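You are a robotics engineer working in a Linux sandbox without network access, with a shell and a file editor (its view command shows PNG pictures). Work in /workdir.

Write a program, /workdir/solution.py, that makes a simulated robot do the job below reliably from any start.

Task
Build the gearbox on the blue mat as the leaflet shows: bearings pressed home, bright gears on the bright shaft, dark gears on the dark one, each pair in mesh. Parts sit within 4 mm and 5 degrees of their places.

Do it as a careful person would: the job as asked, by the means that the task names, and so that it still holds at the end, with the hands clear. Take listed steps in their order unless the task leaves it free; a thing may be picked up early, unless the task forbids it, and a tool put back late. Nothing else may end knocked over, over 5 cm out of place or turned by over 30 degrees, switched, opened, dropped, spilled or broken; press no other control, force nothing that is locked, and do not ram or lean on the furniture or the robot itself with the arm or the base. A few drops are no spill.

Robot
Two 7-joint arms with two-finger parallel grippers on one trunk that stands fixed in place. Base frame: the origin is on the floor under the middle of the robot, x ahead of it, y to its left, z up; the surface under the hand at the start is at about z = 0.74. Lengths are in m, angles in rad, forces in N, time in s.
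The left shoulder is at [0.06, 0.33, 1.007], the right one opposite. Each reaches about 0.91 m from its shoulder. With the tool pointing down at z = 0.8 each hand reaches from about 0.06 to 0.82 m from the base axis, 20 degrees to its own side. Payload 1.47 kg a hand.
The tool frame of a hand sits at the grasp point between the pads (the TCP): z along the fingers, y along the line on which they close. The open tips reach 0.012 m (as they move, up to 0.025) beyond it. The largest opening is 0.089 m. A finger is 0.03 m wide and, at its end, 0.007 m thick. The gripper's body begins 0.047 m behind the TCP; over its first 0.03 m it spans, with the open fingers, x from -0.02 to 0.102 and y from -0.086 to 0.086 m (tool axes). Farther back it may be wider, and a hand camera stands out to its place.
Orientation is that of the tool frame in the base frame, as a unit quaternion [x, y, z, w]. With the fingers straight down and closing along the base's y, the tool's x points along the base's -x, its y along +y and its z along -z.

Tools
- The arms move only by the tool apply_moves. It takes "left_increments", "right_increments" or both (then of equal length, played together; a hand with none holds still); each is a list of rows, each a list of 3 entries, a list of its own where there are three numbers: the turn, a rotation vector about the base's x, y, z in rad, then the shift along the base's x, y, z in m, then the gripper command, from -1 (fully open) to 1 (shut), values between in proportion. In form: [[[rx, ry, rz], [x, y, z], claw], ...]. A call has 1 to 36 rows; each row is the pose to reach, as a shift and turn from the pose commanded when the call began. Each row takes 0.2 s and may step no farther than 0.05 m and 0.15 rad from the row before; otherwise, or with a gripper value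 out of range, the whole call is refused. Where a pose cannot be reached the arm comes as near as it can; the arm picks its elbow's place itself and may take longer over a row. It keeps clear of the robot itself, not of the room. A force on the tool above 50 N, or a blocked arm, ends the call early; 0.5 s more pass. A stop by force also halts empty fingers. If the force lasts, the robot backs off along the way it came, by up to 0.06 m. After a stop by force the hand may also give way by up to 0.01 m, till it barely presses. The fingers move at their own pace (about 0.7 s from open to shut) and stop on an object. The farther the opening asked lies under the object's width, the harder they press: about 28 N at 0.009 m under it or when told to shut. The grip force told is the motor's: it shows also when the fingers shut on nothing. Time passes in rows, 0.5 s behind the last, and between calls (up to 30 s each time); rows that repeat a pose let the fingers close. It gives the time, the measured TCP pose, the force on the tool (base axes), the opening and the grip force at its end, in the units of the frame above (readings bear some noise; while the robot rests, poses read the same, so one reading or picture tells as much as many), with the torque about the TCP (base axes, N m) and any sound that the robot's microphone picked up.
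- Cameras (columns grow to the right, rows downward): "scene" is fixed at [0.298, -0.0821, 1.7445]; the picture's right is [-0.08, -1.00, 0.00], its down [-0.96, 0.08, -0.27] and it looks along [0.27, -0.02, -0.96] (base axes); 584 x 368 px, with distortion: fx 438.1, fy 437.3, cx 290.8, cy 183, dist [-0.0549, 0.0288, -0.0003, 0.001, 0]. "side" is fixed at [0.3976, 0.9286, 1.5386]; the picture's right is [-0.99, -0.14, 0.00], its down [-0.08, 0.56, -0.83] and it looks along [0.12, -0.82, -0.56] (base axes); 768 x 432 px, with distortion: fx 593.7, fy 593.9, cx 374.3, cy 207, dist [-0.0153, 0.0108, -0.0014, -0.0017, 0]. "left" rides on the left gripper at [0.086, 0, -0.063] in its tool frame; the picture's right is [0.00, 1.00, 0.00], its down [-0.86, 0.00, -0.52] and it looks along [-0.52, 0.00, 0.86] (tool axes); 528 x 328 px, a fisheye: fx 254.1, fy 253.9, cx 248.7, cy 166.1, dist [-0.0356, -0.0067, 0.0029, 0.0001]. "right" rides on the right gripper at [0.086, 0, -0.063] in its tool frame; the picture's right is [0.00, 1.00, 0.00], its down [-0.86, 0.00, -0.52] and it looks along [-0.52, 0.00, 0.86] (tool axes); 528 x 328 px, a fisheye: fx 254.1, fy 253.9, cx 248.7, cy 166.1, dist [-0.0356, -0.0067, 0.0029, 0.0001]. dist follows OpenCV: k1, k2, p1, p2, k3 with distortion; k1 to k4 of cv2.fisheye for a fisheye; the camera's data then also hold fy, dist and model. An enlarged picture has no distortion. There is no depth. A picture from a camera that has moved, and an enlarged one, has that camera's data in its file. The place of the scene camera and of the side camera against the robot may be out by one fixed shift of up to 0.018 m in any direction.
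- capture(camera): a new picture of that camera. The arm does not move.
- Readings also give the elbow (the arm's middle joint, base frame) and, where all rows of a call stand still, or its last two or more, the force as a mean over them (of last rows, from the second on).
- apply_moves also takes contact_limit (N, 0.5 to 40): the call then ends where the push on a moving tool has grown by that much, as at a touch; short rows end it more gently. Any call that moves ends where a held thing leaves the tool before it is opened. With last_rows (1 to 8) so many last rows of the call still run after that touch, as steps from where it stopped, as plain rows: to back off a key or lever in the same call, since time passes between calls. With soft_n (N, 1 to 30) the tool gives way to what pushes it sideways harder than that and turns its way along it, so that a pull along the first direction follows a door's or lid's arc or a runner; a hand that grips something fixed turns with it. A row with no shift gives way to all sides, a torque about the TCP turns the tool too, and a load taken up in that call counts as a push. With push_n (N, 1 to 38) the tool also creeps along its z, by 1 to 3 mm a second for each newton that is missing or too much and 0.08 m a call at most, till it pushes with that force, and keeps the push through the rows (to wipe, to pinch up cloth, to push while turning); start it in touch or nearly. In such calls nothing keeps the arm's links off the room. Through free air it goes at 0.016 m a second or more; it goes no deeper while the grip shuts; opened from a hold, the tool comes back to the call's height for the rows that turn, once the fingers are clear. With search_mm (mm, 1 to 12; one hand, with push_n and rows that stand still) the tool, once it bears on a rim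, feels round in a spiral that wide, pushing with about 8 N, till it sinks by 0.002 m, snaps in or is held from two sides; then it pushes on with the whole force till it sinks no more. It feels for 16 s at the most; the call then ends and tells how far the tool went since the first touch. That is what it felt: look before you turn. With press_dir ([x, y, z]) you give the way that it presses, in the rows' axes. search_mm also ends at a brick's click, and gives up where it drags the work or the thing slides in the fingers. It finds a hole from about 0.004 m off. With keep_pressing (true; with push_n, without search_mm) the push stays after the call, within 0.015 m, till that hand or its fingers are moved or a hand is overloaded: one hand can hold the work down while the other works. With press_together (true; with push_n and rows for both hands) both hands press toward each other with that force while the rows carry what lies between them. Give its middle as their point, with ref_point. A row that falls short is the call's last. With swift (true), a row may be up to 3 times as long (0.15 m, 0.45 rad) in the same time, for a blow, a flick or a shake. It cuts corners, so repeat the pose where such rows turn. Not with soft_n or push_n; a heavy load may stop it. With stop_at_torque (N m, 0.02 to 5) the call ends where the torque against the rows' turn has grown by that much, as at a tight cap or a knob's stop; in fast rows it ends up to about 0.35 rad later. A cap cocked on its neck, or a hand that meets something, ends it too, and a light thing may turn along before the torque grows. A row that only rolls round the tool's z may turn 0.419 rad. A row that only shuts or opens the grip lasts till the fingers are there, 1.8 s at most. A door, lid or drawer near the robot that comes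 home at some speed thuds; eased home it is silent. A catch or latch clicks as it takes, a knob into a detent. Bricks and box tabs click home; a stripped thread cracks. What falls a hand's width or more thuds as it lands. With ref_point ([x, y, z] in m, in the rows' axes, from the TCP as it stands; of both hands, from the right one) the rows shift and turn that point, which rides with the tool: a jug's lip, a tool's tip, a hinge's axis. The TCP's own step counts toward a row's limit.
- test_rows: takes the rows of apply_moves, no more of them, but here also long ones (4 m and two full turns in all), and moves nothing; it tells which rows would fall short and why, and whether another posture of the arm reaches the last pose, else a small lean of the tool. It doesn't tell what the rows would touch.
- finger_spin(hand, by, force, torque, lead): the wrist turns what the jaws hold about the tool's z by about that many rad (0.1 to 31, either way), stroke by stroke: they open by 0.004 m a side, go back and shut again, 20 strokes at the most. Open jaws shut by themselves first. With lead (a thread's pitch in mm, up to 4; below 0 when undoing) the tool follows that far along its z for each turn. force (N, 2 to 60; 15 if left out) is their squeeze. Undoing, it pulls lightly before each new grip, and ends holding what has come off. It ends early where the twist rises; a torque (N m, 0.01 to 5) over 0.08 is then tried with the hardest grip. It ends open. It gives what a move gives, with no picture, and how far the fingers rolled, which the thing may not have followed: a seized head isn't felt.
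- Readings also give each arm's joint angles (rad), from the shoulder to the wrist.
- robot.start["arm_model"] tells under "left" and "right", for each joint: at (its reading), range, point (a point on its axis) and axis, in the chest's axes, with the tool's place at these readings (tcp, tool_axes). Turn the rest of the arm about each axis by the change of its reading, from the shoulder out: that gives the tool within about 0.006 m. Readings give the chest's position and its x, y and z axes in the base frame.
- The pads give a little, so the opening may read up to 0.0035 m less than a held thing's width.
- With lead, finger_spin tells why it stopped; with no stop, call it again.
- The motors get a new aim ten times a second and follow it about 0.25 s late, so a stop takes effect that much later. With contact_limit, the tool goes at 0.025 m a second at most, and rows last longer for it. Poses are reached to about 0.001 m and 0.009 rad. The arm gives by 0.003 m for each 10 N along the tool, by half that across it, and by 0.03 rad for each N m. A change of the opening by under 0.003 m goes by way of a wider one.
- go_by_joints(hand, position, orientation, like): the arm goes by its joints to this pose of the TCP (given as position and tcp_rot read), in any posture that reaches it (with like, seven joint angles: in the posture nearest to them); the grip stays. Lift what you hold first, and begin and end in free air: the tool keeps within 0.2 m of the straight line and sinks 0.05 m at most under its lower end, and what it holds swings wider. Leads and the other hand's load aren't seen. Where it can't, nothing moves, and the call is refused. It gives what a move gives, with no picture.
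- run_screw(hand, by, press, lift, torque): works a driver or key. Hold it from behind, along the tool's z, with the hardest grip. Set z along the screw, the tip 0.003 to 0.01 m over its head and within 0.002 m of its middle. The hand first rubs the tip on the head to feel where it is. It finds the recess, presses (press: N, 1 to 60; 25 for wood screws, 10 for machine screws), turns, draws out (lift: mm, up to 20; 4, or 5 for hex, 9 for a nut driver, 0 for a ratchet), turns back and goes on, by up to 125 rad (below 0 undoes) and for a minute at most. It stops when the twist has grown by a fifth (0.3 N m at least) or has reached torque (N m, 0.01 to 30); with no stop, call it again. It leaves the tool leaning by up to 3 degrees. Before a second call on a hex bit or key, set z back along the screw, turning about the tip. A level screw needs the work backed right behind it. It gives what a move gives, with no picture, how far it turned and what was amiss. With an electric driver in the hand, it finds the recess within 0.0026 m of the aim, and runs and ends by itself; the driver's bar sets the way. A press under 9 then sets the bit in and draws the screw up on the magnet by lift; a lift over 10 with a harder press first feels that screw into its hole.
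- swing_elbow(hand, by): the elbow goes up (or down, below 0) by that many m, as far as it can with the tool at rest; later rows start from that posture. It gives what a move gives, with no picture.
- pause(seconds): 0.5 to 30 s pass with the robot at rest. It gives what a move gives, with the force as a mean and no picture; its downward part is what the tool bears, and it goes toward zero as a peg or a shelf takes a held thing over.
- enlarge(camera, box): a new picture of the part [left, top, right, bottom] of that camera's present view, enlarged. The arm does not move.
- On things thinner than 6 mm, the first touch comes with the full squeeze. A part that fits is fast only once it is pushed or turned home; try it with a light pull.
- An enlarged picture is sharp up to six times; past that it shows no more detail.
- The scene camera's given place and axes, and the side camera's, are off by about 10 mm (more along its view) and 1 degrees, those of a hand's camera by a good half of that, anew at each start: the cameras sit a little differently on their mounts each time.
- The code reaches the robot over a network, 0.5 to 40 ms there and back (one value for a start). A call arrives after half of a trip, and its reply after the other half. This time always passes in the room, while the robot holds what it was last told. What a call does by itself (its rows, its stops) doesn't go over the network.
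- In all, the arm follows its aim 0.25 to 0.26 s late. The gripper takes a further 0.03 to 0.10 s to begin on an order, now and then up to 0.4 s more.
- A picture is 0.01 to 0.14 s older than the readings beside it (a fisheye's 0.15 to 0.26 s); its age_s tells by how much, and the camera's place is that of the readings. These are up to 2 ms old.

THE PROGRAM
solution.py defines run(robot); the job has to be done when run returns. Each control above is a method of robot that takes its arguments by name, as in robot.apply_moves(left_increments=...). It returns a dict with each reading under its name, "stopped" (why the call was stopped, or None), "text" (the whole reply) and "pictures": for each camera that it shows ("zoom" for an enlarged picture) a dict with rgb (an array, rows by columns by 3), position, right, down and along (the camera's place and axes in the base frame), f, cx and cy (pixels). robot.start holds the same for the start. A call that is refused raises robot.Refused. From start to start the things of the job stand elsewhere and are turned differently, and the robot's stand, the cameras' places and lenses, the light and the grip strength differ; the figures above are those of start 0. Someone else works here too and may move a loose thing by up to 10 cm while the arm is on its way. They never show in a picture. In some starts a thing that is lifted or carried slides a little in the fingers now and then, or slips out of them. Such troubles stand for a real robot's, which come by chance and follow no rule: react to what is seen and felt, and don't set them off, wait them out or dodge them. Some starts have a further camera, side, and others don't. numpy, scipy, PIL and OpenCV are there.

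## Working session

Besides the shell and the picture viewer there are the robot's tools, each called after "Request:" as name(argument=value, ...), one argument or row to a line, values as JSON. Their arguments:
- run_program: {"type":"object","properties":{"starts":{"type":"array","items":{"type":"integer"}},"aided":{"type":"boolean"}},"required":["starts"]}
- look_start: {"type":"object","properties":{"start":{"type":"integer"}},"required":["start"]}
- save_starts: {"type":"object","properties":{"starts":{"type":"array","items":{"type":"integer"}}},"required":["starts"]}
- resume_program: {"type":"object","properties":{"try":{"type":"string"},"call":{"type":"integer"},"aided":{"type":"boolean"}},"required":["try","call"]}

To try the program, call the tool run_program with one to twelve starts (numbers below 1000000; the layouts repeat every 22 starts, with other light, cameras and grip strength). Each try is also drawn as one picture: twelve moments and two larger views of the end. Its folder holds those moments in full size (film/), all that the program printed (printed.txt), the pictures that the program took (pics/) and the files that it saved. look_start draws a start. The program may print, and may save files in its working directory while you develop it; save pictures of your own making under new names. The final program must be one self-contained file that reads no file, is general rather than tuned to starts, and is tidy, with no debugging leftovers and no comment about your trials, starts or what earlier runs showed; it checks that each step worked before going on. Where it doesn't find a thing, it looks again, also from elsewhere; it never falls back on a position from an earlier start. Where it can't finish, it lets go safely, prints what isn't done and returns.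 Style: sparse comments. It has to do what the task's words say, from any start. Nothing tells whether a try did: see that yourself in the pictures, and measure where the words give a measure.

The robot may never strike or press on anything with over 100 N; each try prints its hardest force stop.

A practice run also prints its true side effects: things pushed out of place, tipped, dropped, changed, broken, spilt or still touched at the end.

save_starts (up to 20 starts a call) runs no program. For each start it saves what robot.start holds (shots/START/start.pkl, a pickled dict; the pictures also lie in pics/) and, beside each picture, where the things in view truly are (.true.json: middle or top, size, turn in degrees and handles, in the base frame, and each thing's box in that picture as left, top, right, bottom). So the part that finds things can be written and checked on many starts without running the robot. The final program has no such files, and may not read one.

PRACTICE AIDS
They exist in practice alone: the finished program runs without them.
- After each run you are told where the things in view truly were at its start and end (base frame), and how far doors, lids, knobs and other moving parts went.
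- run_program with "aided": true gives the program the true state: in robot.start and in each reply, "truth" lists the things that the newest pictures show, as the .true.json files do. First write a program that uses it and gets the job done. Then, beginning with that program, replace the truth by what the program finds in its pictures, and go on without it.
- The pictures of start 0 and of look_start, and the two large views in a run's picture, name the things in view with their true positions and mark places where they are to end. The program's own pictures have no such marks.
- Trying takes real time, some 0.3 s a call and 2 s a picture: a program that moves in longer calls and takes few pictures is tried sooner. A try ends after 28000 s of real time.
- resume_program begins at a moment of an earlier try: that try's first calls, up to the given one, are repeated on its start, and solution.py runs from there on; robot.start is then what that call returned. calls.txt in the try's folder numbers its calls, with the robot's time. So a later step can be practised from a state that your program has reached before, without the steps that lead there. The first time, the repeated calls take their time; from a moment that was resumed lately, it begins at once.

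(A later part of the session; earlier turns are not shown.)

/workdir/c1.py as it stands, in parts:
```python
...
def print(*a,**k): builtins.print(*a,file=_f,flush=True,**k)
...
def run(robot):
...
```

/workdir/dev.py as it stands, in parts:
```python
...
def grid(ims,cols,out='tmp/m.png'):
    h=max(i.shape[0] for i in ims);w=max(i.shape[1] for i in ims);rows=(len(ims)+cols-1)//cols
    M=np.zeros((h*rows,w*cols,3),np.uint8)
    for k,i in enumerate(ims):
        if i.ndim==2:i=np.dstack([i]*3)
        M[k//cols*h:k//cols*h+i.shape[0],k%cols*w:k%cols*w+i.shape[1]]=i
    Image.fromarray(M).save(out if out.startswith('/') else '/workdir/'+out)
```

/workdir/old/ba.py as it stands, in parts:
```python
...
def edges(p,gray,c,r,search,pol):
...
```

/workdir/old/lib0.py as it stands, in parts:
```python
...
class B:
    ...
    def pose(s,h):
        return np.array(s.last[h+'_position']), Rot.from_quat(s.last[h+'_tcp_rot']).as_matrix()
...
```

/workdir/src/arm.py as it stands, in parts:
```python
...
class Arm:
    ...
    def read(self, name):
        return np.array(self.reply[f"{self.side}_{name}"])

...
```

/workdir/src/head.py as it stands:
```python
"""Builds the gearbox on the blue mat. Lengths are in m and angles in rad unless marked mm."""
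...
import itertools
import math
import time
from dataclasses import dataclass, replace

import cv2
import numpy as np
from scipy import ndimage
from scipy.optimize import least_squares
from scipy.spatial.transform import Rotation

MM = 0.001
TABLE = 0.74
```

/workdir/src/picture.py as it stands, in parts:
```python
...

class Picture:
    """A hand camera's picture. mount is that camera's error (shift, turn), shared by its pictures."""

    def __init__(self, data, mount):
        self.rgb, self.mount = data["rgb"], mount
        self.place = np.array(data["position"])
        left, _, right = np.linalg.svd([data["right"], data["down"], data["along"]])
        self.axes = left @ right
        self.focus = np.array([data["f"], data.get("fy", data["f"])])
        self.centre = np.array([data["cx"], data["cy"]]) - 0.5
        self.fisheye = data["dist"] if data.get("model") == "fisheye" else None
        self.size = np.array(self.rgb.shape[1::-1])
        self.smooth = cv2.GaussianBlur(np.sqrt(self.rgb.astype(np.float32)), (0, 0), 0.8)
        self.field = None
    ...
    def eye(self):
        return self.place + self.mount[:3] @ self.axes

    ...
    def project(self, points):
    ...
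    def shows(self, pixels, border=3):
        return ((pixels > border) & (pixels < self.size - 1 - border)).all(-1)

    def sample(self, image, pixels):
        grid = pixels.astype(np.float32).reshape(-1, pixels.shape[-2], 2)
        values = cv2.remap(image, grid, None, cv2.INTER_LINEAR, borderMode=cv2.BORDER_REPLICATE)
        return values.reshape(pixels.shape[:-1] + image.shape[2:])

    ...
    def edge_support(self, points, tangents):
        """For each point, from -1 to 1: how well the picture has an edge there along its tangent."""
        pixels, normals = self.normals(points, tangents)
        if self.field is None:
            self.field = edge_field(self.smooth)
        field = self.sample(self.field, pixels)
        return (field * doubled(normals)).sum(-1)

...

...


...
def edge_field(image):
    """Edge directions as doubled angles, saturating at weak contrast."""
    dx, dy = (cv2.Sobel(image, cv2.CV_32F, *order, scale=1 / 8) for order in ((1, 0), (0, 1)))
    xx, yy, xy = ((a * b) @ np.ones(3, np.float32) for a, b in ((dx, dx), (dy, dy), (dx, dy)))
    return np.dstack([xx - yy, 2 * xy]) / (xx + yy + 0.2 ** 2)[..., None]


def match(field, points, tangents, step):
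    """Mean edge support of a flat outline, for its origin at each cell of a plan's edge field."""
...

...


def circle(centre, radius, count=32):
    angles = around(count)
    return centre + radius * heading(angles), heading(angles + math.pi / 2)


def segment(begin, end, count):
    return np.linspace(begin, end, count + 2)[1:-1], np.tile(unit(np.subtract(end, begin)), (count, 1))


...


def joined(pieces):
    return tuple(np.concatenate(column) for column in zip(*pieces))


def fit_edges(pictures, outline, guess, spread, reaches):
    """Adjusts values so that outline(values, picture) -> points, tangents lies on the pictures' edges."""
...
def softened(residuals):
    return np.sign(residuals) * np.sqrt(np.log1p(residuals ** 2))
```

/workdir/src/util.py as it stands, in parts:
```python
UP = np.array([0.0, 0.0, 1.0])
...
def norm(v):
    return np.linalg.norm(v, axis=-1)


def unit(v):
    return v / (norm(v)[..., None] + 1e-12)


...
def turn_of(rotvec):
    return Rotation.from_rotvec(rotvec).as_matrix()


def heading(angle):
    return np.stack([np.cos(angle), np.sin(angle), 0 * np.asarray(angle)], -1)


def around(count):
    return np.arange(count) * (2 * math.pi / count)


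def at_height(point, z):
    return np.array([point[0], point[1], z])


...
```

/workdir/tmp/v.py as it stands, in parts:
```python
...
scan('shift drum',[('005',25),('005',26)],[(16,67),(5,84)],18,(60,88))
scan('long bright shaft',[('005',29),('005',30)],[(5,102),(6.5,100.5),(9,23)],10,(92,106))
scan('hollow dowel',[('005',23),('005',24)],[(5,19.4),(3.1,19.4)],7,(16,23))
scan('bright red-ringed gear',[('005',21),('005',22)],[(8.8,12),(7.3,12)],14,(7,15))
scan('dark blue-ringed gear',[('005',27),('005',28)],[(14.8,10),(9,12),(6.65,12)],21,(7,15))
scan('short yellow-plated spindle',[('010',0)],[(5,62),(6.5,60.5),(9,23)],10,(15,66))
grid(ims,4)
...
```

View /workdir/tmp/m.png

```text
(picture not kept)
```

```bash
cd /workdir
python - <<'E'
s=open('src/picture.py').read()
s=s.replace('''    def plan(self, corner, shape, step, z):
        """The picture laid on the level z: rows along x, columns along y. Also where it is valid."""
        cells = np.moveaxis(np.indices(shape), 0, -1) * step + corner[:2]
        pixels = self.project(np.dstack([cells, np.full(shape, z)]))
        return self.sample(self.smooth, pixels), self.shows(pixels)
''','''    def plan_edges(self, cells):
        """The edge field of the picture laid on a grid of points."""
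        pixels = self.project(cells)
        return edge_field(self.sample(self.smooth, pixels)) * self.shows(pixels)[..., None]

    def middle(self):
        ray = np.append((self.size / 2 - self.centre) / self.focus, 1) @ self.axes
        return self.eye + ray * (TABLE - self.eye[2]) / ray[2]
''')
s=s.replace('''def circle(''','''def square_grid(middle, span, step):
    offsets = np.arange(-span, span, step)
    return middle + np.stack(np.meshgrid(offsets, offsets, 0, indexing="ij"), -1)[:, :, 0]


def circle(''')
s=s.replace('''def joined(''','''def polygon(corners, spacing):
    corners = np.array(corners, float)
    return joined([segment(a, b, int(norm(b - a) / spacing)) for a, b in zip(corners, np.roll(corners, -1, 0))])


def joined(''')
open('src/picture.py','w').write(s)
E
cat > src/case.py <<'E'
# The case in mm: origin on the table under the bright shaft, the dark shaft toward -y.
RIM, FLOOR = 54, 38
BRIGHT_SEAT, DARK_SEAT, DRUM_HOLE, SPINDLE_HOLE = (0, 0), (0, -39.74), (50.1, -15.05), (27.4, -78.9)
DOWEL_HOLES = ((-41.08, 24.11), (55.2, -100.47))
BOLT_HOLES = ((33.03, 108.24), (-20.99, 108.22), (55.09, 66.21), (-43.06, 66.21), (66.15, 14.12), (78.22, -50.08),
              (12.06, -112.47), (-32.1, -82.28), (-51.21, -28.07))
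RIM_HOLES = [(*hole, 5.05) for hole in DOWEL_HOLES] + [(*hole, 2.84) for hole in BOLT_HOLES]
CRANK = (5.9, 68.3)
CHAMBER = np.array([(*BRIGHT_SEAT, 26.5), (*DARK_SEAT, 42), (*SPINDLE_HOLE, 28), (*DRUM_HOLE, 23)])
CLAMPS = (72.6, -62.4)


class Frame:
    """Something that stands on the table; pose is its x, y, z and yaw. Its own places are in mm."""

    def __init__(self, pose):
        self.pose = np.array(pose)
        self.turn = turn_of(self.pose[3] * UP)

    def spot(self, place, height=0):
        return self.pose[:3] + self.turn @ [*place, height] * MM

    def lay(self, points, tangents):
        return self.pose[:3] + points @ self.turn.T * MM, tangents @ self.turn.T

    def local(self, points):
        return np.moveaxis((points - self.pose[:3]) @ self.turn / MM, -1, 0)


def rim_holes():
    return [circle(np.array([x, y, RIM]), radius, 24) for x, y, radius in RIM_HOLES]


def chamber_corners(grown=0.0):
    outward = heading(around(360))
    widest = CHAMBER[(outward[:, :2] @ CHAMBER[:, :2].T + CHAMBER[:, 2]).argmax(1)]
    return widest[:, :2] + (widest[:, 2:] + grown) * outward[:, :2]


def rim_outline():
    corners = np.concatenate([chamber_corners(), chamber_corners()[:1]])
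    length = np.concatenate([[0], np.cumsum(norm(np.diff(corners, axis=0)))])
    stops = np.linspace(0, length[-1], 160, endpoint=False)
    wall = np.stack([*(np.interp(stops, length, column) for column in corners.T), np.full(160, RIM)], 1)
    crank = circle(np.array([*CRANK, RIM]), 38.7, 100)
    return joined([(wall, unit(np.roll(wall, -1, 0) - np.roll(wall, 1, 0))), crank, *rim_holes()])


class CaseShape:
    """Distances in plan (mm) to the case's outside, its chamber and its clamps."""
    HALF, STEP = 190, 0.5

    def __init__(self):
        x, y, _ = np.moveaxis(square_grid(0, self.HALF, self.STEP), -1, 0)

        def disc(place, radius):
            return np.hypot(x - place[0], y - place[1]) < radius

        def inside(corners):
            cells = np.round((corners[:, ::-1] + self.HALF) / self.STEP * 16).astype(np.int32)
            return cv2.fillPoly(np.zeros(x.shape, np.uint8), [cells], 1, shift=4) > 0

        body = inside(chamber_corners(6.5)) | disc(CRANK, 45.3) | ((abs(x - 5.7) < 30.5) & (abs(y - 100) < 18.5))
        body |= np.any([disc(hole, 7.3) for hole in BOLT_HOLES] + [disc(hole, 10.4) for hole in DOWEL_HOLES], 0)
        body = self.signed(self.signed(body) < 10) < -10
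        bars = np.any([(abs(x - 10) < 84) & (abs(y - at) < 17.5) for at in CLAMPS], 0)
        bolts = np.any([disc((end, at), 9.5) for at in CLAMPS for end in (-62, 85.5)], 0)
        layers = body & ~inside(chamber_corners()), body, bolts, bars
        self.distances = np.dstack([self.signed(layer) for layer in layers]).astype(np.float32)
        self.tops = np.array([RIM, FLOOR, 27, 17])

    def signed(self, mask):
        return (ndimage.distance_transform_edt(~mask) - ndimage.distance_transform_edt(mask) + mask - 0.5) * self.STEP

    def at(self, x, y):
        last = len(self.distances) - 1
        return self.distances[tuple(np.clip(np.round((v + self.HALF) / self.STEP), 0, last).astype(int) for v in (x, y))]


def locate(pictures, outline, middle, span, step, yaws):
    """The best fit of an outline (mm, on few levels) within span of middle: its score and frame."""
    points, tangents = outline
    cells, best = square_grid(middle[:3], span, step), (-1, None)
    fields = {level: cv2.GaussianBlur(sum(each.plan_edges(cells + level * MM * UP) for each in pictures), (0, 0), 1.0)
              for level in set(points[:, 2])}
    for yaw in yaws:
        turn, score = turn_of(yaw * UP), 0
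        for level, field in fields.items():
            on = points[:, 2] == level
            score = score + match(field, points[on] @ turn.T * MM, tangents[on] @ turn.T, step) * on.mean()
        cell = np.unravel_index(score.argmax(), score.shape)
        if score[cell] > best[0]:
            best = score[cell], Frame([*cells[cell], yaw])
    return best


def settle(pictures, outline, frame, reaches):
    """The frame moved and turned on the table till its outline lies on the pictures' edges."""
    def moved(change):
        return Frame(frame.pose + np.insert(change, 2, 0))

    return moved(fit_edges(pictures, lambda change, _: moved(change).lay(*outline), np.zeros(3), np.array([0.02, 0.02, 0.1]), reaches))


def hole_pixel(picture, points, tangents):
    shifts = square_grid(0, 0.004, 0.0004).reshape(-1, 1, 3)
    guess = shifts[picture.edge_support(points + shifts, tangents).mean(1).argmax(), 0]
    outward = unit(points - points.mean(0))
    x, y, _ = fit_edges([picture], lambda v, _: (points + v * [1, 1, 0] + v[2] * outward, tangents), guess, np.full(3, 0.003), (3, 2))
    pixel = picture.project(points.mean(0) + [x, y, 0])
    return pixel if picture.shows(pixel, 16) else pixel * np.nan


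def calibrate(pictures, case):
    """Fits a hand camera's mount to pictures of the rim's holes. Gives the case, and how many holes fit in each."""
    mount, poses = pictures[0].mount, [(picture.place, picture.axes) for picture in pictures]
    guess = np.concatenate([0 * mount, case.pose, np.zeros(6 * len(pictures))])
    spread = np.array([0.006] * 3 + [0.012] * 3 + [0.02, 0.02, 0.001, 0.1] + ([0.0003] * 3 + [0.001] * 3) * len(pictures))
    centres = np.array([(x, y, RIM) for x, y, _ in RIM_HOLES])
    sights = []
    for picture in pictures:
        seen = locate([picture], rim_outline(), case.pose, 0.16, 0.001, case.pose[3] + np.arange(-0.07, 0.08, 0.02))[1]
        sights.append([hole_pixel(picture, *seen.lay(*hole)) for hole in rim_holes()])

    def gaps(values):
        mount[:] = values[:6]
        for picture, (place, axes), error in zip(pictures, poses, values[10:].reshape(-1, 6)):
            picture.place, picture.axes = place + error[:3], axes @ turn_of(error[3:])
        points = Frame(values[6:10]).lay(centres, centres)[0]
        return np.array([picture.project(points) for picture in pictures]) - sights

    def misfit(values, scale):
        return np.concatenate([softened(np.nan_to_num(gaps(values)).ravel() / scale), (values - guess) / spread])

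    values = guess
    for scale in (20, 2, 0.25):
        values = least_squares(misfit, values, x_scale=spread, args=[scale]).x
    return Frame(values[6:10]), (norm(gaps(values)) < 0.7).sum(1)
E
cat > src/parts.py <<'E'
@dataclass(frozen=True)
class Kind:
    """A turned part in mm. stack: (radius, top) from the foot up; marks: (radius, height) of circles seen from above."""
    name: str
    stack: tuple
    marks: tuple
    paint: tuple = None
    teeth: int = 0

    @property
    def height(self):
        return self.stack[-1][1]

    @property
    def radius(self):
        return max(self.stack)[0]

    @property
    def slender(self):
        return self.height > 1.9 * self.radius

    def cylinders(self):
        return [(radius, low, top) for (radius, top), low in zip(self.stack, [0] + [top for _, top in self.stack])]


def gear(name, teeth, colour, inner=9.6, outer=None, level=10):
    outer = outer or 0.9 * teeth - 4.05
    return Kind(name, ((9, 2), (0.9 * teeth + 1.8, 10), (9, 12)), ((outer, level), (inner, level), (6.7, 11.5)),
                (colour, (inner + outer) / 2, level), teeth)


def shaft(name, length, colour=None):
    return Kind(name, ((6, 20), (9, 23), (6.5, length)), ((4.6, length), (6.5, length - 1.7), (9, 23)), colour and (colour, 3, length))


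BEARING = Kind("bearing", ((14, 10),), ((11.7, 10), (7.9, 10), (14, 9.5), (6, 9.5)), ("seal", 9.8, 10))
COLLAR = Kind("collar", ((11, 9),), ((11, 8.6), (6.7, 8.6)), ("gold", 8.8, 9))
DOWEL = Kind("dowel", ((5, 20),), ((5, 19), (3.2, 19)))
DRUM = Kind("shift drum", ((6, 16), (16, 68), (6, 84)), ((15.8, 67.7), (6, 83)))
BRIGHT_SHAFT, DARK_SHAFT, SPINDLE = shaft("bright shaft", 102), shaft("dark shaft", 92), shaft("spindle", 62, "gold")
PINION = gear("kick pinion", 22, "white")
BRIGHT_GEARS = (gear("bright red gear", 13, "red", 7.3, 8.9, 12), gear("bright yellow gear", 17, "yellow"),
                gear("bright green gear", 20, "green"), gear("bright blue gear", 23, "blue"))
DARK_GEARS = (gear("dark red gear", 31, "red", 14, 19.9), gear("dark yellow gear", 27, "yellow"),
              gear("dark green gear", 24, "green"), gear("dark blue gear", 21, "blue"))
KIT = [BEARING, COLLAR, DOWEL] * 2 + [DRUM, BRIGHT_SHAFT, DARK_SHAFT, SPINDLE, PINION, *BRIGHT_GEARS, *DARK_GEARS]
TINTS = {"red": (0.2, -0.1, -0.1), "seal": (0.1, -0.04, -0.06), "yellow": (0.1, 0.06, -0.16), "gold": (0.1, 0.04, -0.14),
         "green": (-0.1, 0.1, 0.0), "blue": (-0.1, -0.03, 0.13), "white": (0.0, 0.0, 0.0)}


def slab_gap(*beyond):
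    """Distance to a solid, from how far a point lies beyond each of its square-set faces."""
    return np.sqrt(sum(np.maximum(v, 0) ** 2 for v in beyond)) + np.minimum(functools.reduce(np.maximum, beyond), 0)


@dataclass(eq=False)
class Part:
    kind: Kind
    foot: np.ndarray
    axis: np.ndarray
    score: float = 0.0

    @property
    def upright(self):
        return self.axis[2] > 0.9

    @property
    def centre(self):
        return self.at(self.kind.height / 2)

    def at(self, height):
        return self.foot + height * MM * self.axis

    def moved(self, shift, turn=(0, 0, 0)):
        axis = turn_of(turn) @ self.axis
        return replace(self, foot=self.centre + shift - axis * self.kind.height / 2 * MM, axis=axis)

    def gap(self, points):
        offset = (points - self.foot) / MM
        along = offset @ self.axis
        out = np.sqrt(np.maximum((offset ** 2).sum(-1) - along ** 2, 0))
        gaps = [slab_gap(out - radius, abs(along - (low + top) / 2) - (top - low) / 2) for radius, low, top in self.kind.cylinders()]
        return np.min(gaps, 0) * MM

    def ring(self, radius, height, count=32):
        first = unit(np.cross(self.axis, [0.6, -0.3, -0.74] if self.upright else UP))
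        axes = np.array([first, np.cross(self.axis, first), self.axis])
        points, tangents = circle(height * UP, radius, count)
        return self.foot + points @ axes * MM, tangents @ axes

    def balls(self):
        if not self.kind.slender:
            rim = self.ring(self.kind.radius - 5, self.kind.height / 2, 12)[0]
            return np.column_stack([rim, np.full(12, self.kind.height / 2 * MM)])
        return np.array([(*self.at(height), radius * MM) for radius, low, top in self.kind.cylinders()
                         for height in np.arange(low + min(radius, (top - low) / 2), top, radius)])

    def outline(self, eye):
        rims = [(radius, end) for radius, *ends in self.kind.cylinders() for end in ends]
        pieces = [self.ring(*mark) for mark in (self.kind.marks if self.upright or not self.kind.slender else rims)]
        if self.kind.slender:
            sight = eye - self.centre
            sight -= sight @ self.axis * self.axis
            for radius, low, top in self.kind.cylinders():
                lean = min(radius * MM / norm(sight), 1.0)
                for side in (-1, 1):
                    out = (side * math.sqrt(1 - lean ** 2) * np.cross(self.axis, unit(sight)) + lean * unit(sight)) * radius * MM
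                    pieces.append(segment(self.at(low) + out, self.at(top) + out, int((top - low) / (4 if self.upright else 2))))
        return joined(pieces)

    def tooth_pattern(self, picture):
        """From 0 to 1: how much of the change round the pitch circle is that of this gear's teeth."""
        count = 8 * self.kind.teeth
        colours = picture.sample(picture.smooth, picture.project(self.ring(0.9 * self.kind.teeth, 9.5, count)[0]))
        power = (abs(np.fft.rfft(colours, axis=0) / count) ** 2).sum(1)
        return math.sqrt(power[self.kind.teeth] / (power[8:self.kind.teeth + 8].sum() + 0.005))

    def tint(self, picture, white):
        colour = np.median(picture.sample(picture.smooth, picture.project(self.ring(*self.kind.paint[1:])[0])), 0) / white
        return colour / (colour.sum() + 1e-6) - 1 / 3
E
cat > src/bench.py <<'E'
MAT_HALF, MAT_FROM_CASE = (260, 375), (106, -5.5)
LEAFLET_HALF, LEAFLET_TOP, LEAFLET_FROM_CASE = 210, (148, 257), (173, 1.5)
RACK_HALF, RACK_STEPS = 95, ((-40, 0, 10), (0, 43, 25))
RACK_HOLES = [(21.5, y, 25, 6.5) for y in (-70.5, -20.5, 24.5, 70)] + [(-22.5, y, 10, 5.7) for y in (-0.5, 48.5)]
RAY_STOPS = np.concatenate([np.arange(2, 130, 4), np.arange(130, 260, 15)]) * MM


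def mat_outline():
    return polygon([(a * MAT_HALF[0], b * MAT_HALF[1], 0) for a, b in ((-1, -1), (-1, 1), (1, 1), (1, -1))], 10)


def leaflet_outline():
    back, top = LEAFLET_TOP
    return polygon([(0, -LEAFLET_HALF, 3), (0, LEAFLET_HALF, 3), (back, LEAFLET_HALF, top), (back, -LEAFLET_HALF, top)], 6)


def rack_outline():
    steps = [polygon([(near, -RACK_HALF, top), (near, RACK_HALF, top), (far, RACK_HALF, top), (far, -RACK_HALF, top)], 4)
             for near, far, top in RACK_STEPS]
    return joined(steps + [circle(np.array(hole[:3]), hole[3], 16) for hole in RACK_HOLES])


class Bench:
    """What stands on the table, as far as it is known."""

    def __init__(self):
        self.shape = CaseShape()
        self.case = self.mat = self.leaflet = self.rack = None
        self.loose, self.fitted = [], []
        self.surveyed = False

    def set_case(self, case):
        self.case = case
        self.mat, self.leaflet = (Frame([*case.spot(place), case.pose[3]]) for place in (MAT_FROM_CASE, LEAFLET_FROM_CASE))

    def room_gap(self, points):
        x, y, z = self.mat.local(points)
        left = MAT_HALF[1] + 15 - y
        gaps = [z, MAT_HALF[0] + 13 - x, y + MAT_HALF[1] + 13, slab_gap(left, -MAT_HALF[0] - x, z - 110), slab_gap(left + 15, 40 - x, z - 280)]
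        x, y, z = self.leaflet.local(points)
        back, top = LEAFLET_TOP
        face = (z * back - (x + 3) * top) / math.hypot(back, top)
        return np.min([*gaps, slab_gap(np.maximum(face, z - top - 5), abs(y) - LEAFLET_HALF - 2)], 0) * MM

    def fixture_gap(self, points):
        x, y, z = self.case.local(points)
        gaps = slab_gap(self.shape.at(x, y), z[..., None] - self.shape.tops).min(-1)
        if self.rack:
            x, y, z = self.rack.local(points)
            for near, far, top in RACK_STEPS:
                gaps = np.minimum(gaps, slab_gap(np.maximum(near - x, x - far), abs(y) - RACK_HALF, z - top))
        return gaps * MM

    def solid_gap(self, points, without=None):
        """Distance from each point to the nearest known thing; exact up to 0.06."""
        gaps = np.minimum(self.room_gap(points), 0.12)
        low = points[..., 2] < TABLE + 0.2
        near = points[low]
        if len(near):
            least, (first, last) = self.fixture_gap(near), (near.min(0), near.max(0))
            for part in self.loose + self.fitted:
                if part is not without and norm(part.centre - np.clip(part.centre, first, last)) < 0.12:
                    close = abs(near - part.centre).max(1) < 0.12
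                    least[close] = np.minimum(least[close], part.gap(near[close]))
            gaps[low] = np.minimum(gaps[low], least)
        return gaps

    def gap(self, points, without=None):
        """As solid_gap, but keeping high over whatever has not been looked at yet."""
        _, y, z = np.moveaxis(points, -1, 0)
        if self.case is None:
            return np.minimum(z - TABLE - 0.12, np.maximum(0.72 - points[..., 0], z - TABLE - 0.28))
        return np.minimum(self.solid_gap(points, without), 0.12 if self.surveyed else z - TABLE - 0.11)

    def hidden(self, points, eye, without=None):
        rays = points[..., None, :] + unit(eye - points)[..., None, :] * RAY_STOPS[:, None]
        return (self.solid_gap(rays, without) < -0.0004).any(-1)

    def support(self, points):
        """Height (mm) of the level that a loose part would stand on at each place; nan where none could."""
        x, y, _ = self.case.local(points)
        inside = self.shape.at(x, y) < 0
        height = (inside * self.shape.tops).max(-1).astype(float)
        height[inside[..., :3].any(-1)] = np.nan
        if self.rack:
            x, y, _ = self.rack.local(points)
            for near, far, top in RACK_STEPS:
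                height[(near <= x) & (x < far) & (abs(y) < RACK_HALF)] = top
        height[self.room_gap(points * [1, 1, 0] + (TABLE + 0.008) * UP) < 0] = np.nan
        return height
E
sed -i 's/^import itertools/import functools\nimport itertools/' src/head.py
cat > off.py <<'E'
import pickle,sys,glob,json
from PIL import Image
ns=globals()
for f in ('head','util','kin','picture','case','parts','bench','sight','arm','plan','job'):
    try: exec(compile(open(f'/workdir/src/{f}.py').read(),f'src/{f}.py','exec'),ns)
    except FileNotFoundError: pass
np.set_printoptions(precision=2,suppress=True,linewidth=200,legacy='1.25')
from dev import grid
def load(n,run='016'):
    L=pickle.load(open(f'/workdir/runs/{run}_start{n}/log.pkl','rb')); M={'right':np.zeros(6),'left':np.zeros(6)}; out={}
    for e in L: out.setdefault((e['arm'],e['tag']),[]).append(Picture(e,M[e['arm']]))
    return out,M
def cal(n):
    P,M=load(n); c=pickle.load(open(f'/workdir/tmp/cal{n}.pkl','rb')); M['right'][:]=c[0]; M['left'][:]=c[1]; return P,Frame(c[2]-[0,0,.054,0])
def rgbplan(p,middle,span,step):
    px=p.project(square_grid(np.array(middle),span,step)); return (np.clip(p.sample(p.smooth,px)**2,0,255)*p.shows(px)[...,None]).astype(np.uint8)
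def draw(p,pts,im=None,col=(255,0,255)):
    im=p.rgb.copy() if im is None else im
    for q in p.project(pts):
        if p.shows(q,1): im[int(round(q[1])),int(round(q[0]))]=col
    return im
def truth(n):
    T={}
    for f in glob.glob(f'/workdir/shots/{n%22}/pics/*.true.json'):
        for t in json.load(open(f))['things']: T[t['name'],tuple(np.round(t['centre'],2))]=t
    return list(T.values())
STARTS=(0,1,9,14,15,29)
E
cat > tmp/t.py <<'E'
exec(open('/workdir/off.py').read())
ims=[]; t=time.time(); B=Bench(); print(time.time()-t)
for n in STARTS:
    P,c=cal(n); ps=P['right','over']; B.set_case(c); t=time.time()
    s1,m=locate(ps,mat_outline(),B.mat.pose,0.45,0.002,[c.pose[3]]); m=settle(ps,mat_outline(),B.mat,(4,3,2))
    l=settle(ps,leaflet_outline(),B.leaflet,(6,4,3,2)); t1=time.time()
    s,r=locate(ps,rack_outline(),B.mat.pose,0.4,0.002,around(90)); r=settle(ps,rack_outline(),r,(2,1.5)); 
    print(n,(m.pose-B.mat.pose)*1e3,(l.pose-B.leaflet.pose)*1e3,round(s,2),(r.pose-c.pose)*[1e3,1e3,1e3,57.3],round(t1-t,1),round(time.time()-t1,1))
    r2=settle(P['right','tile']+P['right','case'],rack_outline(),r,(6,4,2)); print('    ',(r2.pose-r.pose)*1e3)
    pickle.dump(r2.pose,open(f'/workdir/tmp/rack{n}.pkl','wb'))
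    p=P['right','tile'][2]; ims.append(draw(p,r2.lay(*rack_outline())[0]))
grid(ims,3)
E
python tmp/t.py
```

```text
0.665616512298584
0 [-0.21  0.59  0.   -1.25] [ 0.67 -2.99  0.    1.07] 1.22 [  97.29 -253.27    0.     -1.2 ] 0.3 3.3
     [-0.42 -2.15  0.   -5.53]
1 [ 0.48  1.95  0.   -1.11] [ 1.24 -0.22  0.   -2.91] 1.2 [  83.21 -268.11    0.    352.64] 0.2 2.6
     [-0.49 -2.76  0.   -7.22]
9 [-0.29  0.67  0.    0.88] [ 1.6  -3.1   0.   -2.39] 1.41 [ 100.08 -233.85    0.      3.51] 0.3 3.7
     [0.87 0.   0.   2.55]
14 [-0.    0.14  0.   -0.96] [4.2  2.47 0.   3.08] 1.15 [  81.8  -215.76    0.      3.18] 0.3 3.6
     [  0.19  -0.33   0.   -10.  ]
15 [-0.26  0.46  0.    1.41] [ 1.19 -3.7   0.    1.55] 1.23 [ 111.41 -196.38    0.     -0.  ] 0.3 3.5
     [ 1.47 -0.3   0.   -5.88]
29 [ 0.42 -0.59  0.   -1.27] [ 1.9  -1.96  0.   -5.  ] 1.29 [ 100.98 -232.19    0.      2.76] 0.3 3.2
     [-0.05  0.35  0.   -5.62]
```

View /workdir/tmp/m.png

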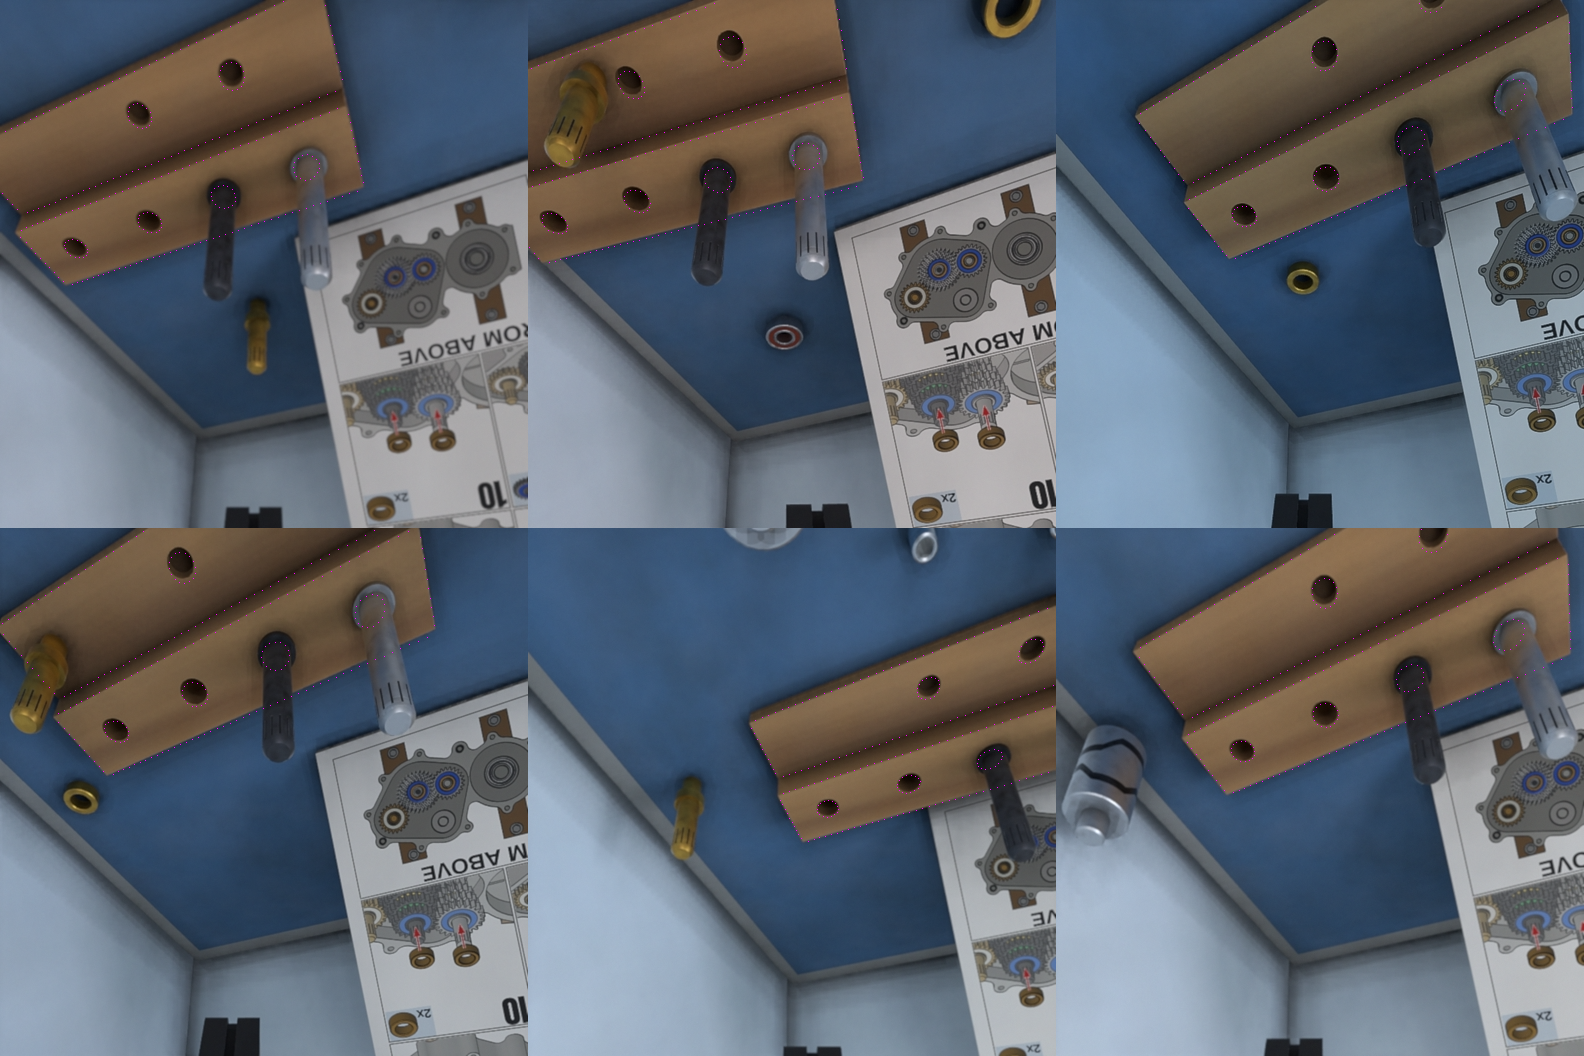

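```bash
cd /workdir; python - <<'E'
s=open('src/picture.py').read()
s=s.replace('''class Picture:
    """A hand camera's picture. mount is that camera's error (shift, turn), shared by its pictures."""

    def __init__(self, data, mount):
        self.rgb, self.mount = data["rgb"], mount
''','''class Camera:
    """What is learnt about a hand camera: its mount's error (shift, turn) and how it shows grey."""

    def __init__(self):
        self.mount, self.grey = np.zeros(6), np.ones(3)


class Picture:
    def __init__(self, data, camera):
        self.rgb, self.camera = data["rgb"], camera
''').replace('self.mount[','self.camera.mount[')
open('src/picture.py','w').write(s)
s=open('src/case.py').read()
s=s.replace("mount, poses = pictures[0].mount, [","camera, poses = pictures[0].camera, [").replace("[0 * mount, case.pose","[np.zeros(6), case.pose").replace("mount[:] = values[:6]","camera.mount = values[:6]")
s=s.replace('''    return Frame(values[6:10]), (norm''','''    case = Frame(values[6:10])
    floor = case.lay(*circle(np.array([35, -48, FLOOR]), 12))[0]
    camera.grey = np.median(np.concatenate([each.sample(each.smooth, each.project(floor)) for each in pictures]), 0)
    return case, (norm''')
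open('src/case.py','w').write(s)
s=open('src/parts.py').read()
s=s.replace("def tint(self, picture, white):","def tint(self, picture):").replace("[0])), 0) / white","[0])), 0) / picture.camera.grey")
open('src/parts.py','w').write(s)
s=open('off.py').read()
s=s.replace("M={'right':np.zeros(6),'left':np.zeros(6)}","M={'right':Camera(),'left':Camera()}")
s=s.replace("M['right'][:]=c[0]; M['left'][:]=c[1]; return P,Frame(c[2]-[0,0,.054,0])","""M['right'].mount=c[0]; M['left'].mount=c[1]; case=Frame(c[2]-[0,0,.054,0])
    fl=case.lay(*circle(np.array([35,-48,FLOOR]),12))[0]
    for a in M: M[a].grey=np.median(np.concatenate([e.sample(e.smooth,e.project(fl)) for e in P[a,'case']]),0)
    return P,case
def bench_for(n,B=None):
    P,c=cal(n); B=B or Bench(); B.set_case(c); B.rack=Frame(pickle.load(open(f'/workdir/tmp/rack{n}.pkl','rb'))); B.loose=[]; B.fitted=[]; return P,B""")
open('off.py','w').write(s)
E
cat > src/sight.py <<'E'
PLAN_STEP = 0.0007
NUDGES = square_grid(0, 0.00105, 0.0007).reshape(-1, 1, 3) + [0.00035, 0.00035, 0]


def peaks(score, count, apart):
    cells = np.argwhere((score == cv2.dilate(score, np.ones((apart, apart)))) & (score > 0.2))
    return sorted(map(tuple, cells), key=lambda cell: -score[cell])[:count]


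def standing_guesses(bench, picture, kinds):
    """Places where a picture has the top circles of these kinds of part, standing."""
    middle = at_height(picture.middle(), bench.case.pose[2])
    cells = square_grid(middle, min(0.22, 0.8 * norm(middle - picture.eye) * picture.size[0] / picture.focus[0]), PLAN_STEP)
    support = cv2.resize(bench.support(cells[1::3, 1::3]), cells.shape[:2], interpolation=cv2.INTER_NEAREST)
    fields, guesses = {}, []
    for kind in kinds:
        level, sunk = kind.marks[0][1], kind in (BRIGHT_SHAFT, DARK_SHAFT)
        feet = cells + (np.nan_to_num(support) - 20 * sunk * (support == RACK_STEPS[1][2]))[..., None] * MM * UP
        key = round(level / 3)
        if key not in fields:
            fields[key] = picture.plan_edges(feet + level * MM * UP)
        rings = joined([circle(0, radius * MM, 64) for radius, height in kind.marks if abs(height - level) < 2])
        score = match(fields[key], *rings, PLAN_STEP) * np.isfinite(support)
        guesses += [Part(kind, feet[cell], UP) for cell in peaks(score, 5, 9)]
    return guesses


def seen_outline(bench, part, picture, known=None):
    """Which points of the part's outline the picture shows, and their share of those turned to it."""
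    points = part.outline(picture.eye)[0]
    shown = picture.shows(picture.project(points))
    if shown.mean() < 0.4:
        return shown & False, 0.0
    rays = points[:, None] + unit(picture.eye - points)[:, None] * RAY_STOPS[:24, None]
    facing = part.gap(rays).min(1) > -0.0004
    shown &= facing & ~bench.hidden(points, picture.eye, known)
    return shown, shown.sum() / facing.sum()


def likeness(part, picture, shown):
    points, tangents = part.outline(picture.eye)
    score = picture.edge_support(points[shown] + NUDGES, tangents[shown]).mean(1).max()
    return score, part.tooth_pattern(picture) if part.kind.teeth else 0, part.tint(picture) if part.kind.paint else np.zeros(3)
E
cat > tmp/t.py <<'E'
exec(open('/workdir/off.py').read())
B=Bench(); NAMES={'shift drum':'shift drum','long bright shaft':'bright shaft','dark shaft':'dark shaft','short yellow-plated spindle':'spindle','bronze thrust collar':'collar','hollow dowel':'dowel','white-ringed kick pinion':'kick pinion'}
kinds=list(dict.fromkeys(KIT)); rows=[]
for n in STARTS:
    P,B=bench_for(n,B); T=truth(n); ps=P['right','tile']+P['right','case']+P['left','tile']; t=time.time(); G=[]
    for p in ps: G+=[(g,p) for g in standing_guesses(B,p,kinds)]
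    t1=time.time()
    for g,p in G:
        sh,share=seen_outline(B,g,p)
        if share<0.5: continue
        d=min([norm(np.array(x['centre'][:2])-g.foot[:2]) for x in T if NAMES.get(x['name'],x['name'].replace('-ringed','')).split()[-1]==g.kind.name.split()[-1] and (g.kind.name.split()[-1] not in('gear','shaft') or NAMES.get(x['name'],x['name'].replace('-ringed',''))==g.kind.name)]+[9])
        rows.append((n,g.kind.name,d,g.foot,share,*likeness(g,p,sh),ps.index(p)))
    print(n,len(G),round(t1-t,1),round(time.time()-t1,1),sorted(set(x['name'] for x in T)) if n==0 else len(T))
pickle.dump(rows,open('/workdir/tmp/rows.pkl','wb'))
for k in kinds:
    R=[r for r in rows if r[1]==k.name]; tr=[r for r in R if r[2]<0.003]; fa=[r for r in R if r[2]>0.006]
    if k is BEARING: tr=[r for r in R if r[7][0]>0.04 and r[5]>0.4 and r[7][1]<0]; fa=[r for r in R if not(r[7][0]>0.04 and r[5]>0.4 and r[7][1]<0)]
    q=lambda v:np.percentile(v,[0,10,50,100],axis=0).T
    print(f'{k.name:20s}',len(tr),'true e',q([r[5] for r in tr]),'t',q([r[6] for r in tr]) if k.teeth else '','| false e',np.percentile([r[5] for r in fa],[90,100]),'t',np.percentile([r[6] for r in fa],[90,100]) if k.teeth else '', '| tint',(100*q([r[7] for r in tr])[:,[0,2,3]]).round().astype(int).tolist() if k.paint else '')
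E
python tmp/t.py
```

```text
Shell command timed out.
Tool interaction exceeded 880.0 seconds.
```

```bash

```

```text
(no output)
```

```bash
cd /workdir; pkill -f tmp/t.py; ps aux --sort=-%mem | head -5; free -m; ls -la src tmp/*.pkl | head -40; grep -n "class Camera" src/picture.py; cat src/sight.py | head -20
```

```text
USER       PID %CPU %MEM    VSZ   RSS TTY      STAT START   TIME COMMAND
root         1  0.2  0.3  67352 12688 ?        S<Ll 19:08   0:32 /process_api --firecracker-init --addr 0.0.0.0:2024 --max-ws-buffer-size 32768 --block-local-connections --log-vsock-port 5002 --control-vsock-port 5001 --listen-vsock-port 2024 --tcp-readiness-only --auth-required
agent     3453  0.0  0.1   5392  4280 ?        Ss   22:15   0:00 bash /dev/fd/3
agent     3467  0.0  0.1   7112  4220 ?        R    22:16   0:00 ps aux --sort=-%mem
               total        used        free      shared  buff/cache   available
Mem:            3984         231        3849          13          55        3752
Swap:              0           0           0
-rw-r--r-- 1 agent agent     631 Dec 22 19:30 tmp/ba.pkl
-rw-r--r-- 1 agent agent     823 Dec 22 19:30 tmp/ba2.pkl
-rw-r--r-- 1 agent agent     338 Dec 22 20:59 tmp/cal0.pkl
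-rw-r--r-- 1 agent agent     338 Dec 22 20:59 tmp/cal1.pkl
-rw-r--r-- 1 agent agent     338 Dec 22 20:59 tmp/cal14.pkl
-rw-r--r-- 1 agent agent     338 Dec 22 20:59 tmp/cal15.pkl
-rw-r--r-- 1 agent agent     338 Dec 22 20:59 tmp/cal29.pkl
-rw-r--r-- 1 agent agent     338 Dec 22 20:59 tmp/cal9.pkl
-rw-r--r-- 1 agent agent   12811 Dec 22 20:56 tmp/cent.pkl
-rw-r--r-- 1 agent agent 1045634 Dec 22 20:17 tmp/log.pkl
-rw-r--r-- 1 agent agent     180 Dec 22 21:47 tmp/rack0.pkl
-rw-r--r-- 1 agent agent     180 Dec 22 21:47 tmp/rack1.pkl
-rw-r--r-- 1 agent agent     180 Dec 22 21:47 tmp/rack14.pkl
-rw-r--r-- 1 agent agent     180 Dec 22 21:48 tmp/rack15.pkl
-rw-r--r-- 1 agent agent     180 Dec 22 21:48 tmp/rack29.pkl
-rw-r--r-- 1 agent agent     180 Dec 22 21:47 tmp/rack9.pkl

src:
total 72
drwxr-xr-x 2 agent agent 4096 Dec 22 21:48 .
drwxr-xr-x 9 agent agent 4096 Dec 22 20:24 ..
-rw-r--r-- 1 agent agent 9546 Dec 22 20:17 arm.py
-rw-r--r-- 1 agent agent 4329 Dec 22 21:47 bench.py
-rw-r--r-- 1 agent agent 6999 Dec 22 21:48 case.py
-rw-r--r-- 1 agent agent  364 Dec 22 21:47 head.py
-rw-r--r-- 1 agent agent 4839 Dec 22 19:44 kin.py
-rw-r--r-- 1 agent agent 5622 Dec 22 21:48 parts.py
-rw-r--r-- 1 agent agent 6607 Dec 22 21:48 picture.py
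-rw-r--r-- 1 agent agent 2250 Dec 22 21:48 sight.py
-rw-r--r-- 1 agent agent  838 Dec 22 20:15 util.py
5:class Camera:
PLAN_STEP = 0.0007
NUDGES = square_grid(0, 0.00105, 0.0007).reshape(-1, 1, 3) + [0.00035, 0.00035, 0]


def peaks(score, count, apart):
    cells = np.argwhere((score == cv2.dilate(score, np.ones((apart, apart)))) & (score > 0.2))
    return sorted(map(tuple, cells), key=lambda cell: -score[cell])[:count]


def standing_guesses(bench, picture, kinds):
    """Places where a picture has the top circles of these kinds of part, standing."""
    middle = at_height(picture.middle(), bench.case.pose[2])
    cells = square_grid(middle, min(0.22, 0.8 * norm(middle - picture.eye) * picture.size[0] / picture.focus[0]), PLAN_STEP)
    support = cv2.resize(bench.support(cells[1::3, 1::3]), cells.shape[:2], interpolation=cv2.INTER_NEAREST)
    fields, guesses = {}, []
    for kind in kinds:
        level, sunk = kind.marks[0][1], kind in (BRIGHT_SHAFT, DARK_SHAFT)
        feet = cells + (np.nan_to_num(support) - 20 * sunk * (support == RACK_STEPS[1][2]))[..., None] * MM * UP
        key = round(level / 3)
        if key not in fields:
```

```bash
cd /workdir; cat > tmp/p.py <<'E'
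exec(open('/workdir/off.py').read())
import cProfile,pstats,faulthandler; faulthandler.dump_traceback_later(40,exit=True)
P,B=bench_for(0); kinds=list(dict.fromkeys(KIT)); p=P['right','tile'][3]
def f():
    G=standing_guesses(B,p,kinds); print(len(G),flush=True)
    for g in G:
        sh,share=seen_outline(B,g,p)
        if share>0.5: likeness(g,p,sh)
cProfile.run('f()','/tmp/prof'); pstats.Stats('/tmp/prof').sort_stats('tottime').print_stats(10)
E
timeout 60 python tmp/p.py 2>&1 | cut -c1-150 | tail -22; nproc; env | grep -i thread
```

```text
80
Tue Dec 22 22:16:16 2026    /tmp/prof

         163017 function calls (163009 primitive calls) in 2.580 seconds

   Ordered by: internal time
   List reduced from 211 to 10 due to restriction <10>

   ncalls  tottime  percall  cumtime  percall filename:lineno(function)
       32    0.809    0.025    0.809    0.025 {filter2D}
        1    0.350    0.350    1.870    1.870 src/sight.py:10(standing_guesses)
      258    0.306    0.001    0.321    0.001 src/picture.py:33(project)
     3095    0.128    0.000    0.128    0.000 {method 'reduce' of 'numpy.ufunc' objects}
        8    0.057    0.007    0.149    0.019 src/picture.py:91(edge_field)
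       32    0.046    0.001    0.047    0.001 src/picture.py:94(<genexpr>)
      316    0.042    0.000    0.056    0.000 src/case.py:26(local)
      124    0.033    0.000    0.033    0.000 {remap}


2
```

```bash
cd /workdir; sed -i 's/^PLAN_STEP = 0.0007/PLAN_STEP = 0.0008/; s/min(0.22, 0.8 \* norm/min(0.2, 0.7 * norm/' src/sight.py; timeout 400 python -u tmp/t.py 2>&1 | cut -c1-260
```

```text
0 1023 13.4 3.4 ['bright blue-ringed gear', 'bright green-ringed gear', 'bright red-ringed gear', 'bright yellow-ringed gear', 'bronze thrust collar', 'dark blue-ringed gear', 'dark green-ringed gear', 'dark red-ringed gear', 'dark shaft', 'dark yellow-ringed 
1 1036 12.0 4.3 16
9 1037 14.2 4.6 16
```

```bash
cd /workdir; sed 's/for n in STARTS:/import faulthandler; faulthandler.dump_traceback_later(45,exit=True)\nfor n in (14,):/' tmp/t.py > tmp/p.py; timeout 70 python -u tmp/p.py 2>&1 | cut -c1-200 | tail
```

```text
    result = _quantile(arr,
                       quantiles=q,
    ...<2 lines>...
                       out=out,
                       weights=wgt)
    slices_having_nans = np.isnan(arr[-1, ...])
                                  ~~~^^^^^^^^^
IndexError: index -1 is out of bounds for axis 0 with size 0
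```

```bash
cd /workdir; sed -i 's/Part(kind, feet\[cell\], UP)/Part(kind, feet[cell].copy(), UP)/' src/sight.py; ( ulimit -v 3000000; timeout 300 python -u tmp/t.py 2>&1 | cut -c1-230 )
```

```text
0 1023 12.5 6.1 ['bright blue-ringed gear', 'bright green-ringed gear', 'bright red-ringed gear', 'bright yellow-ringed gear', 'bronze thrust collar', 'dark blue-ringed gear', 'dark green-ringed gear', 'dark red-ringed gear', 'dar
1 1036 15.6 4.4 16
9 1037 12.6 4.3 16
14 1020 11.9 3.3 16
15 1000 10.7 3.8 16
29 1040 10.7 3.1 16
bearing              38 true e [0.52 0.88 0.95 0.99] t  | false e [0.86 0.95] t  | tint [[5, 8, 10], [-4, -3, -2], [-7, -5, -2]]
collar               47 true e [0.71 0.9  0.96 0.98] t  | false e [0.94 0.98] t  | tint [[5, 6, 7], [2, 2, 3], [-9, -8, -7]]
dowel                25 true e [0.59 0.7  0.83 0.96] t  | false e [0.71 0.95] t  | tint 
shift drum           11 true e [0.53 0.54 0.68 0.9 ] t  | false e [0.47 0.68] t  | tint 
bright shaft         10 true e [0.62 0.62 0.73 0.78] t  | false e [0.44 0.76] t  | tint 
Traceback (most recent call last):
  File "/workdir/tmp/t.py", line 19, in <module>
    print(f'{k.name:20s}',len(tr),'true e',q([r[5] for r in tr]),'t',q([r[6] for r in tr]) if k.teeth else '','| false e',np.percentile([r[5] for r in fa],[90,100]),'t',np.percentile([r[6] for r in fa],[90,100]) if k.teeth else ''
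                                           ~^^^^^^^^^^^^^^^^^^^^
  File "/workdir/tmp/t.py", line 18, in <lambda>
    q=lambda v:np.percentile(v,[0,10,50,100],axis=0).T
               ~~~~~~~~~~~~~^^^^^^^^^^^^^^^^^^^^^^^^
IndexError: index -1 is out of bounds for axis 0 with size 0
```

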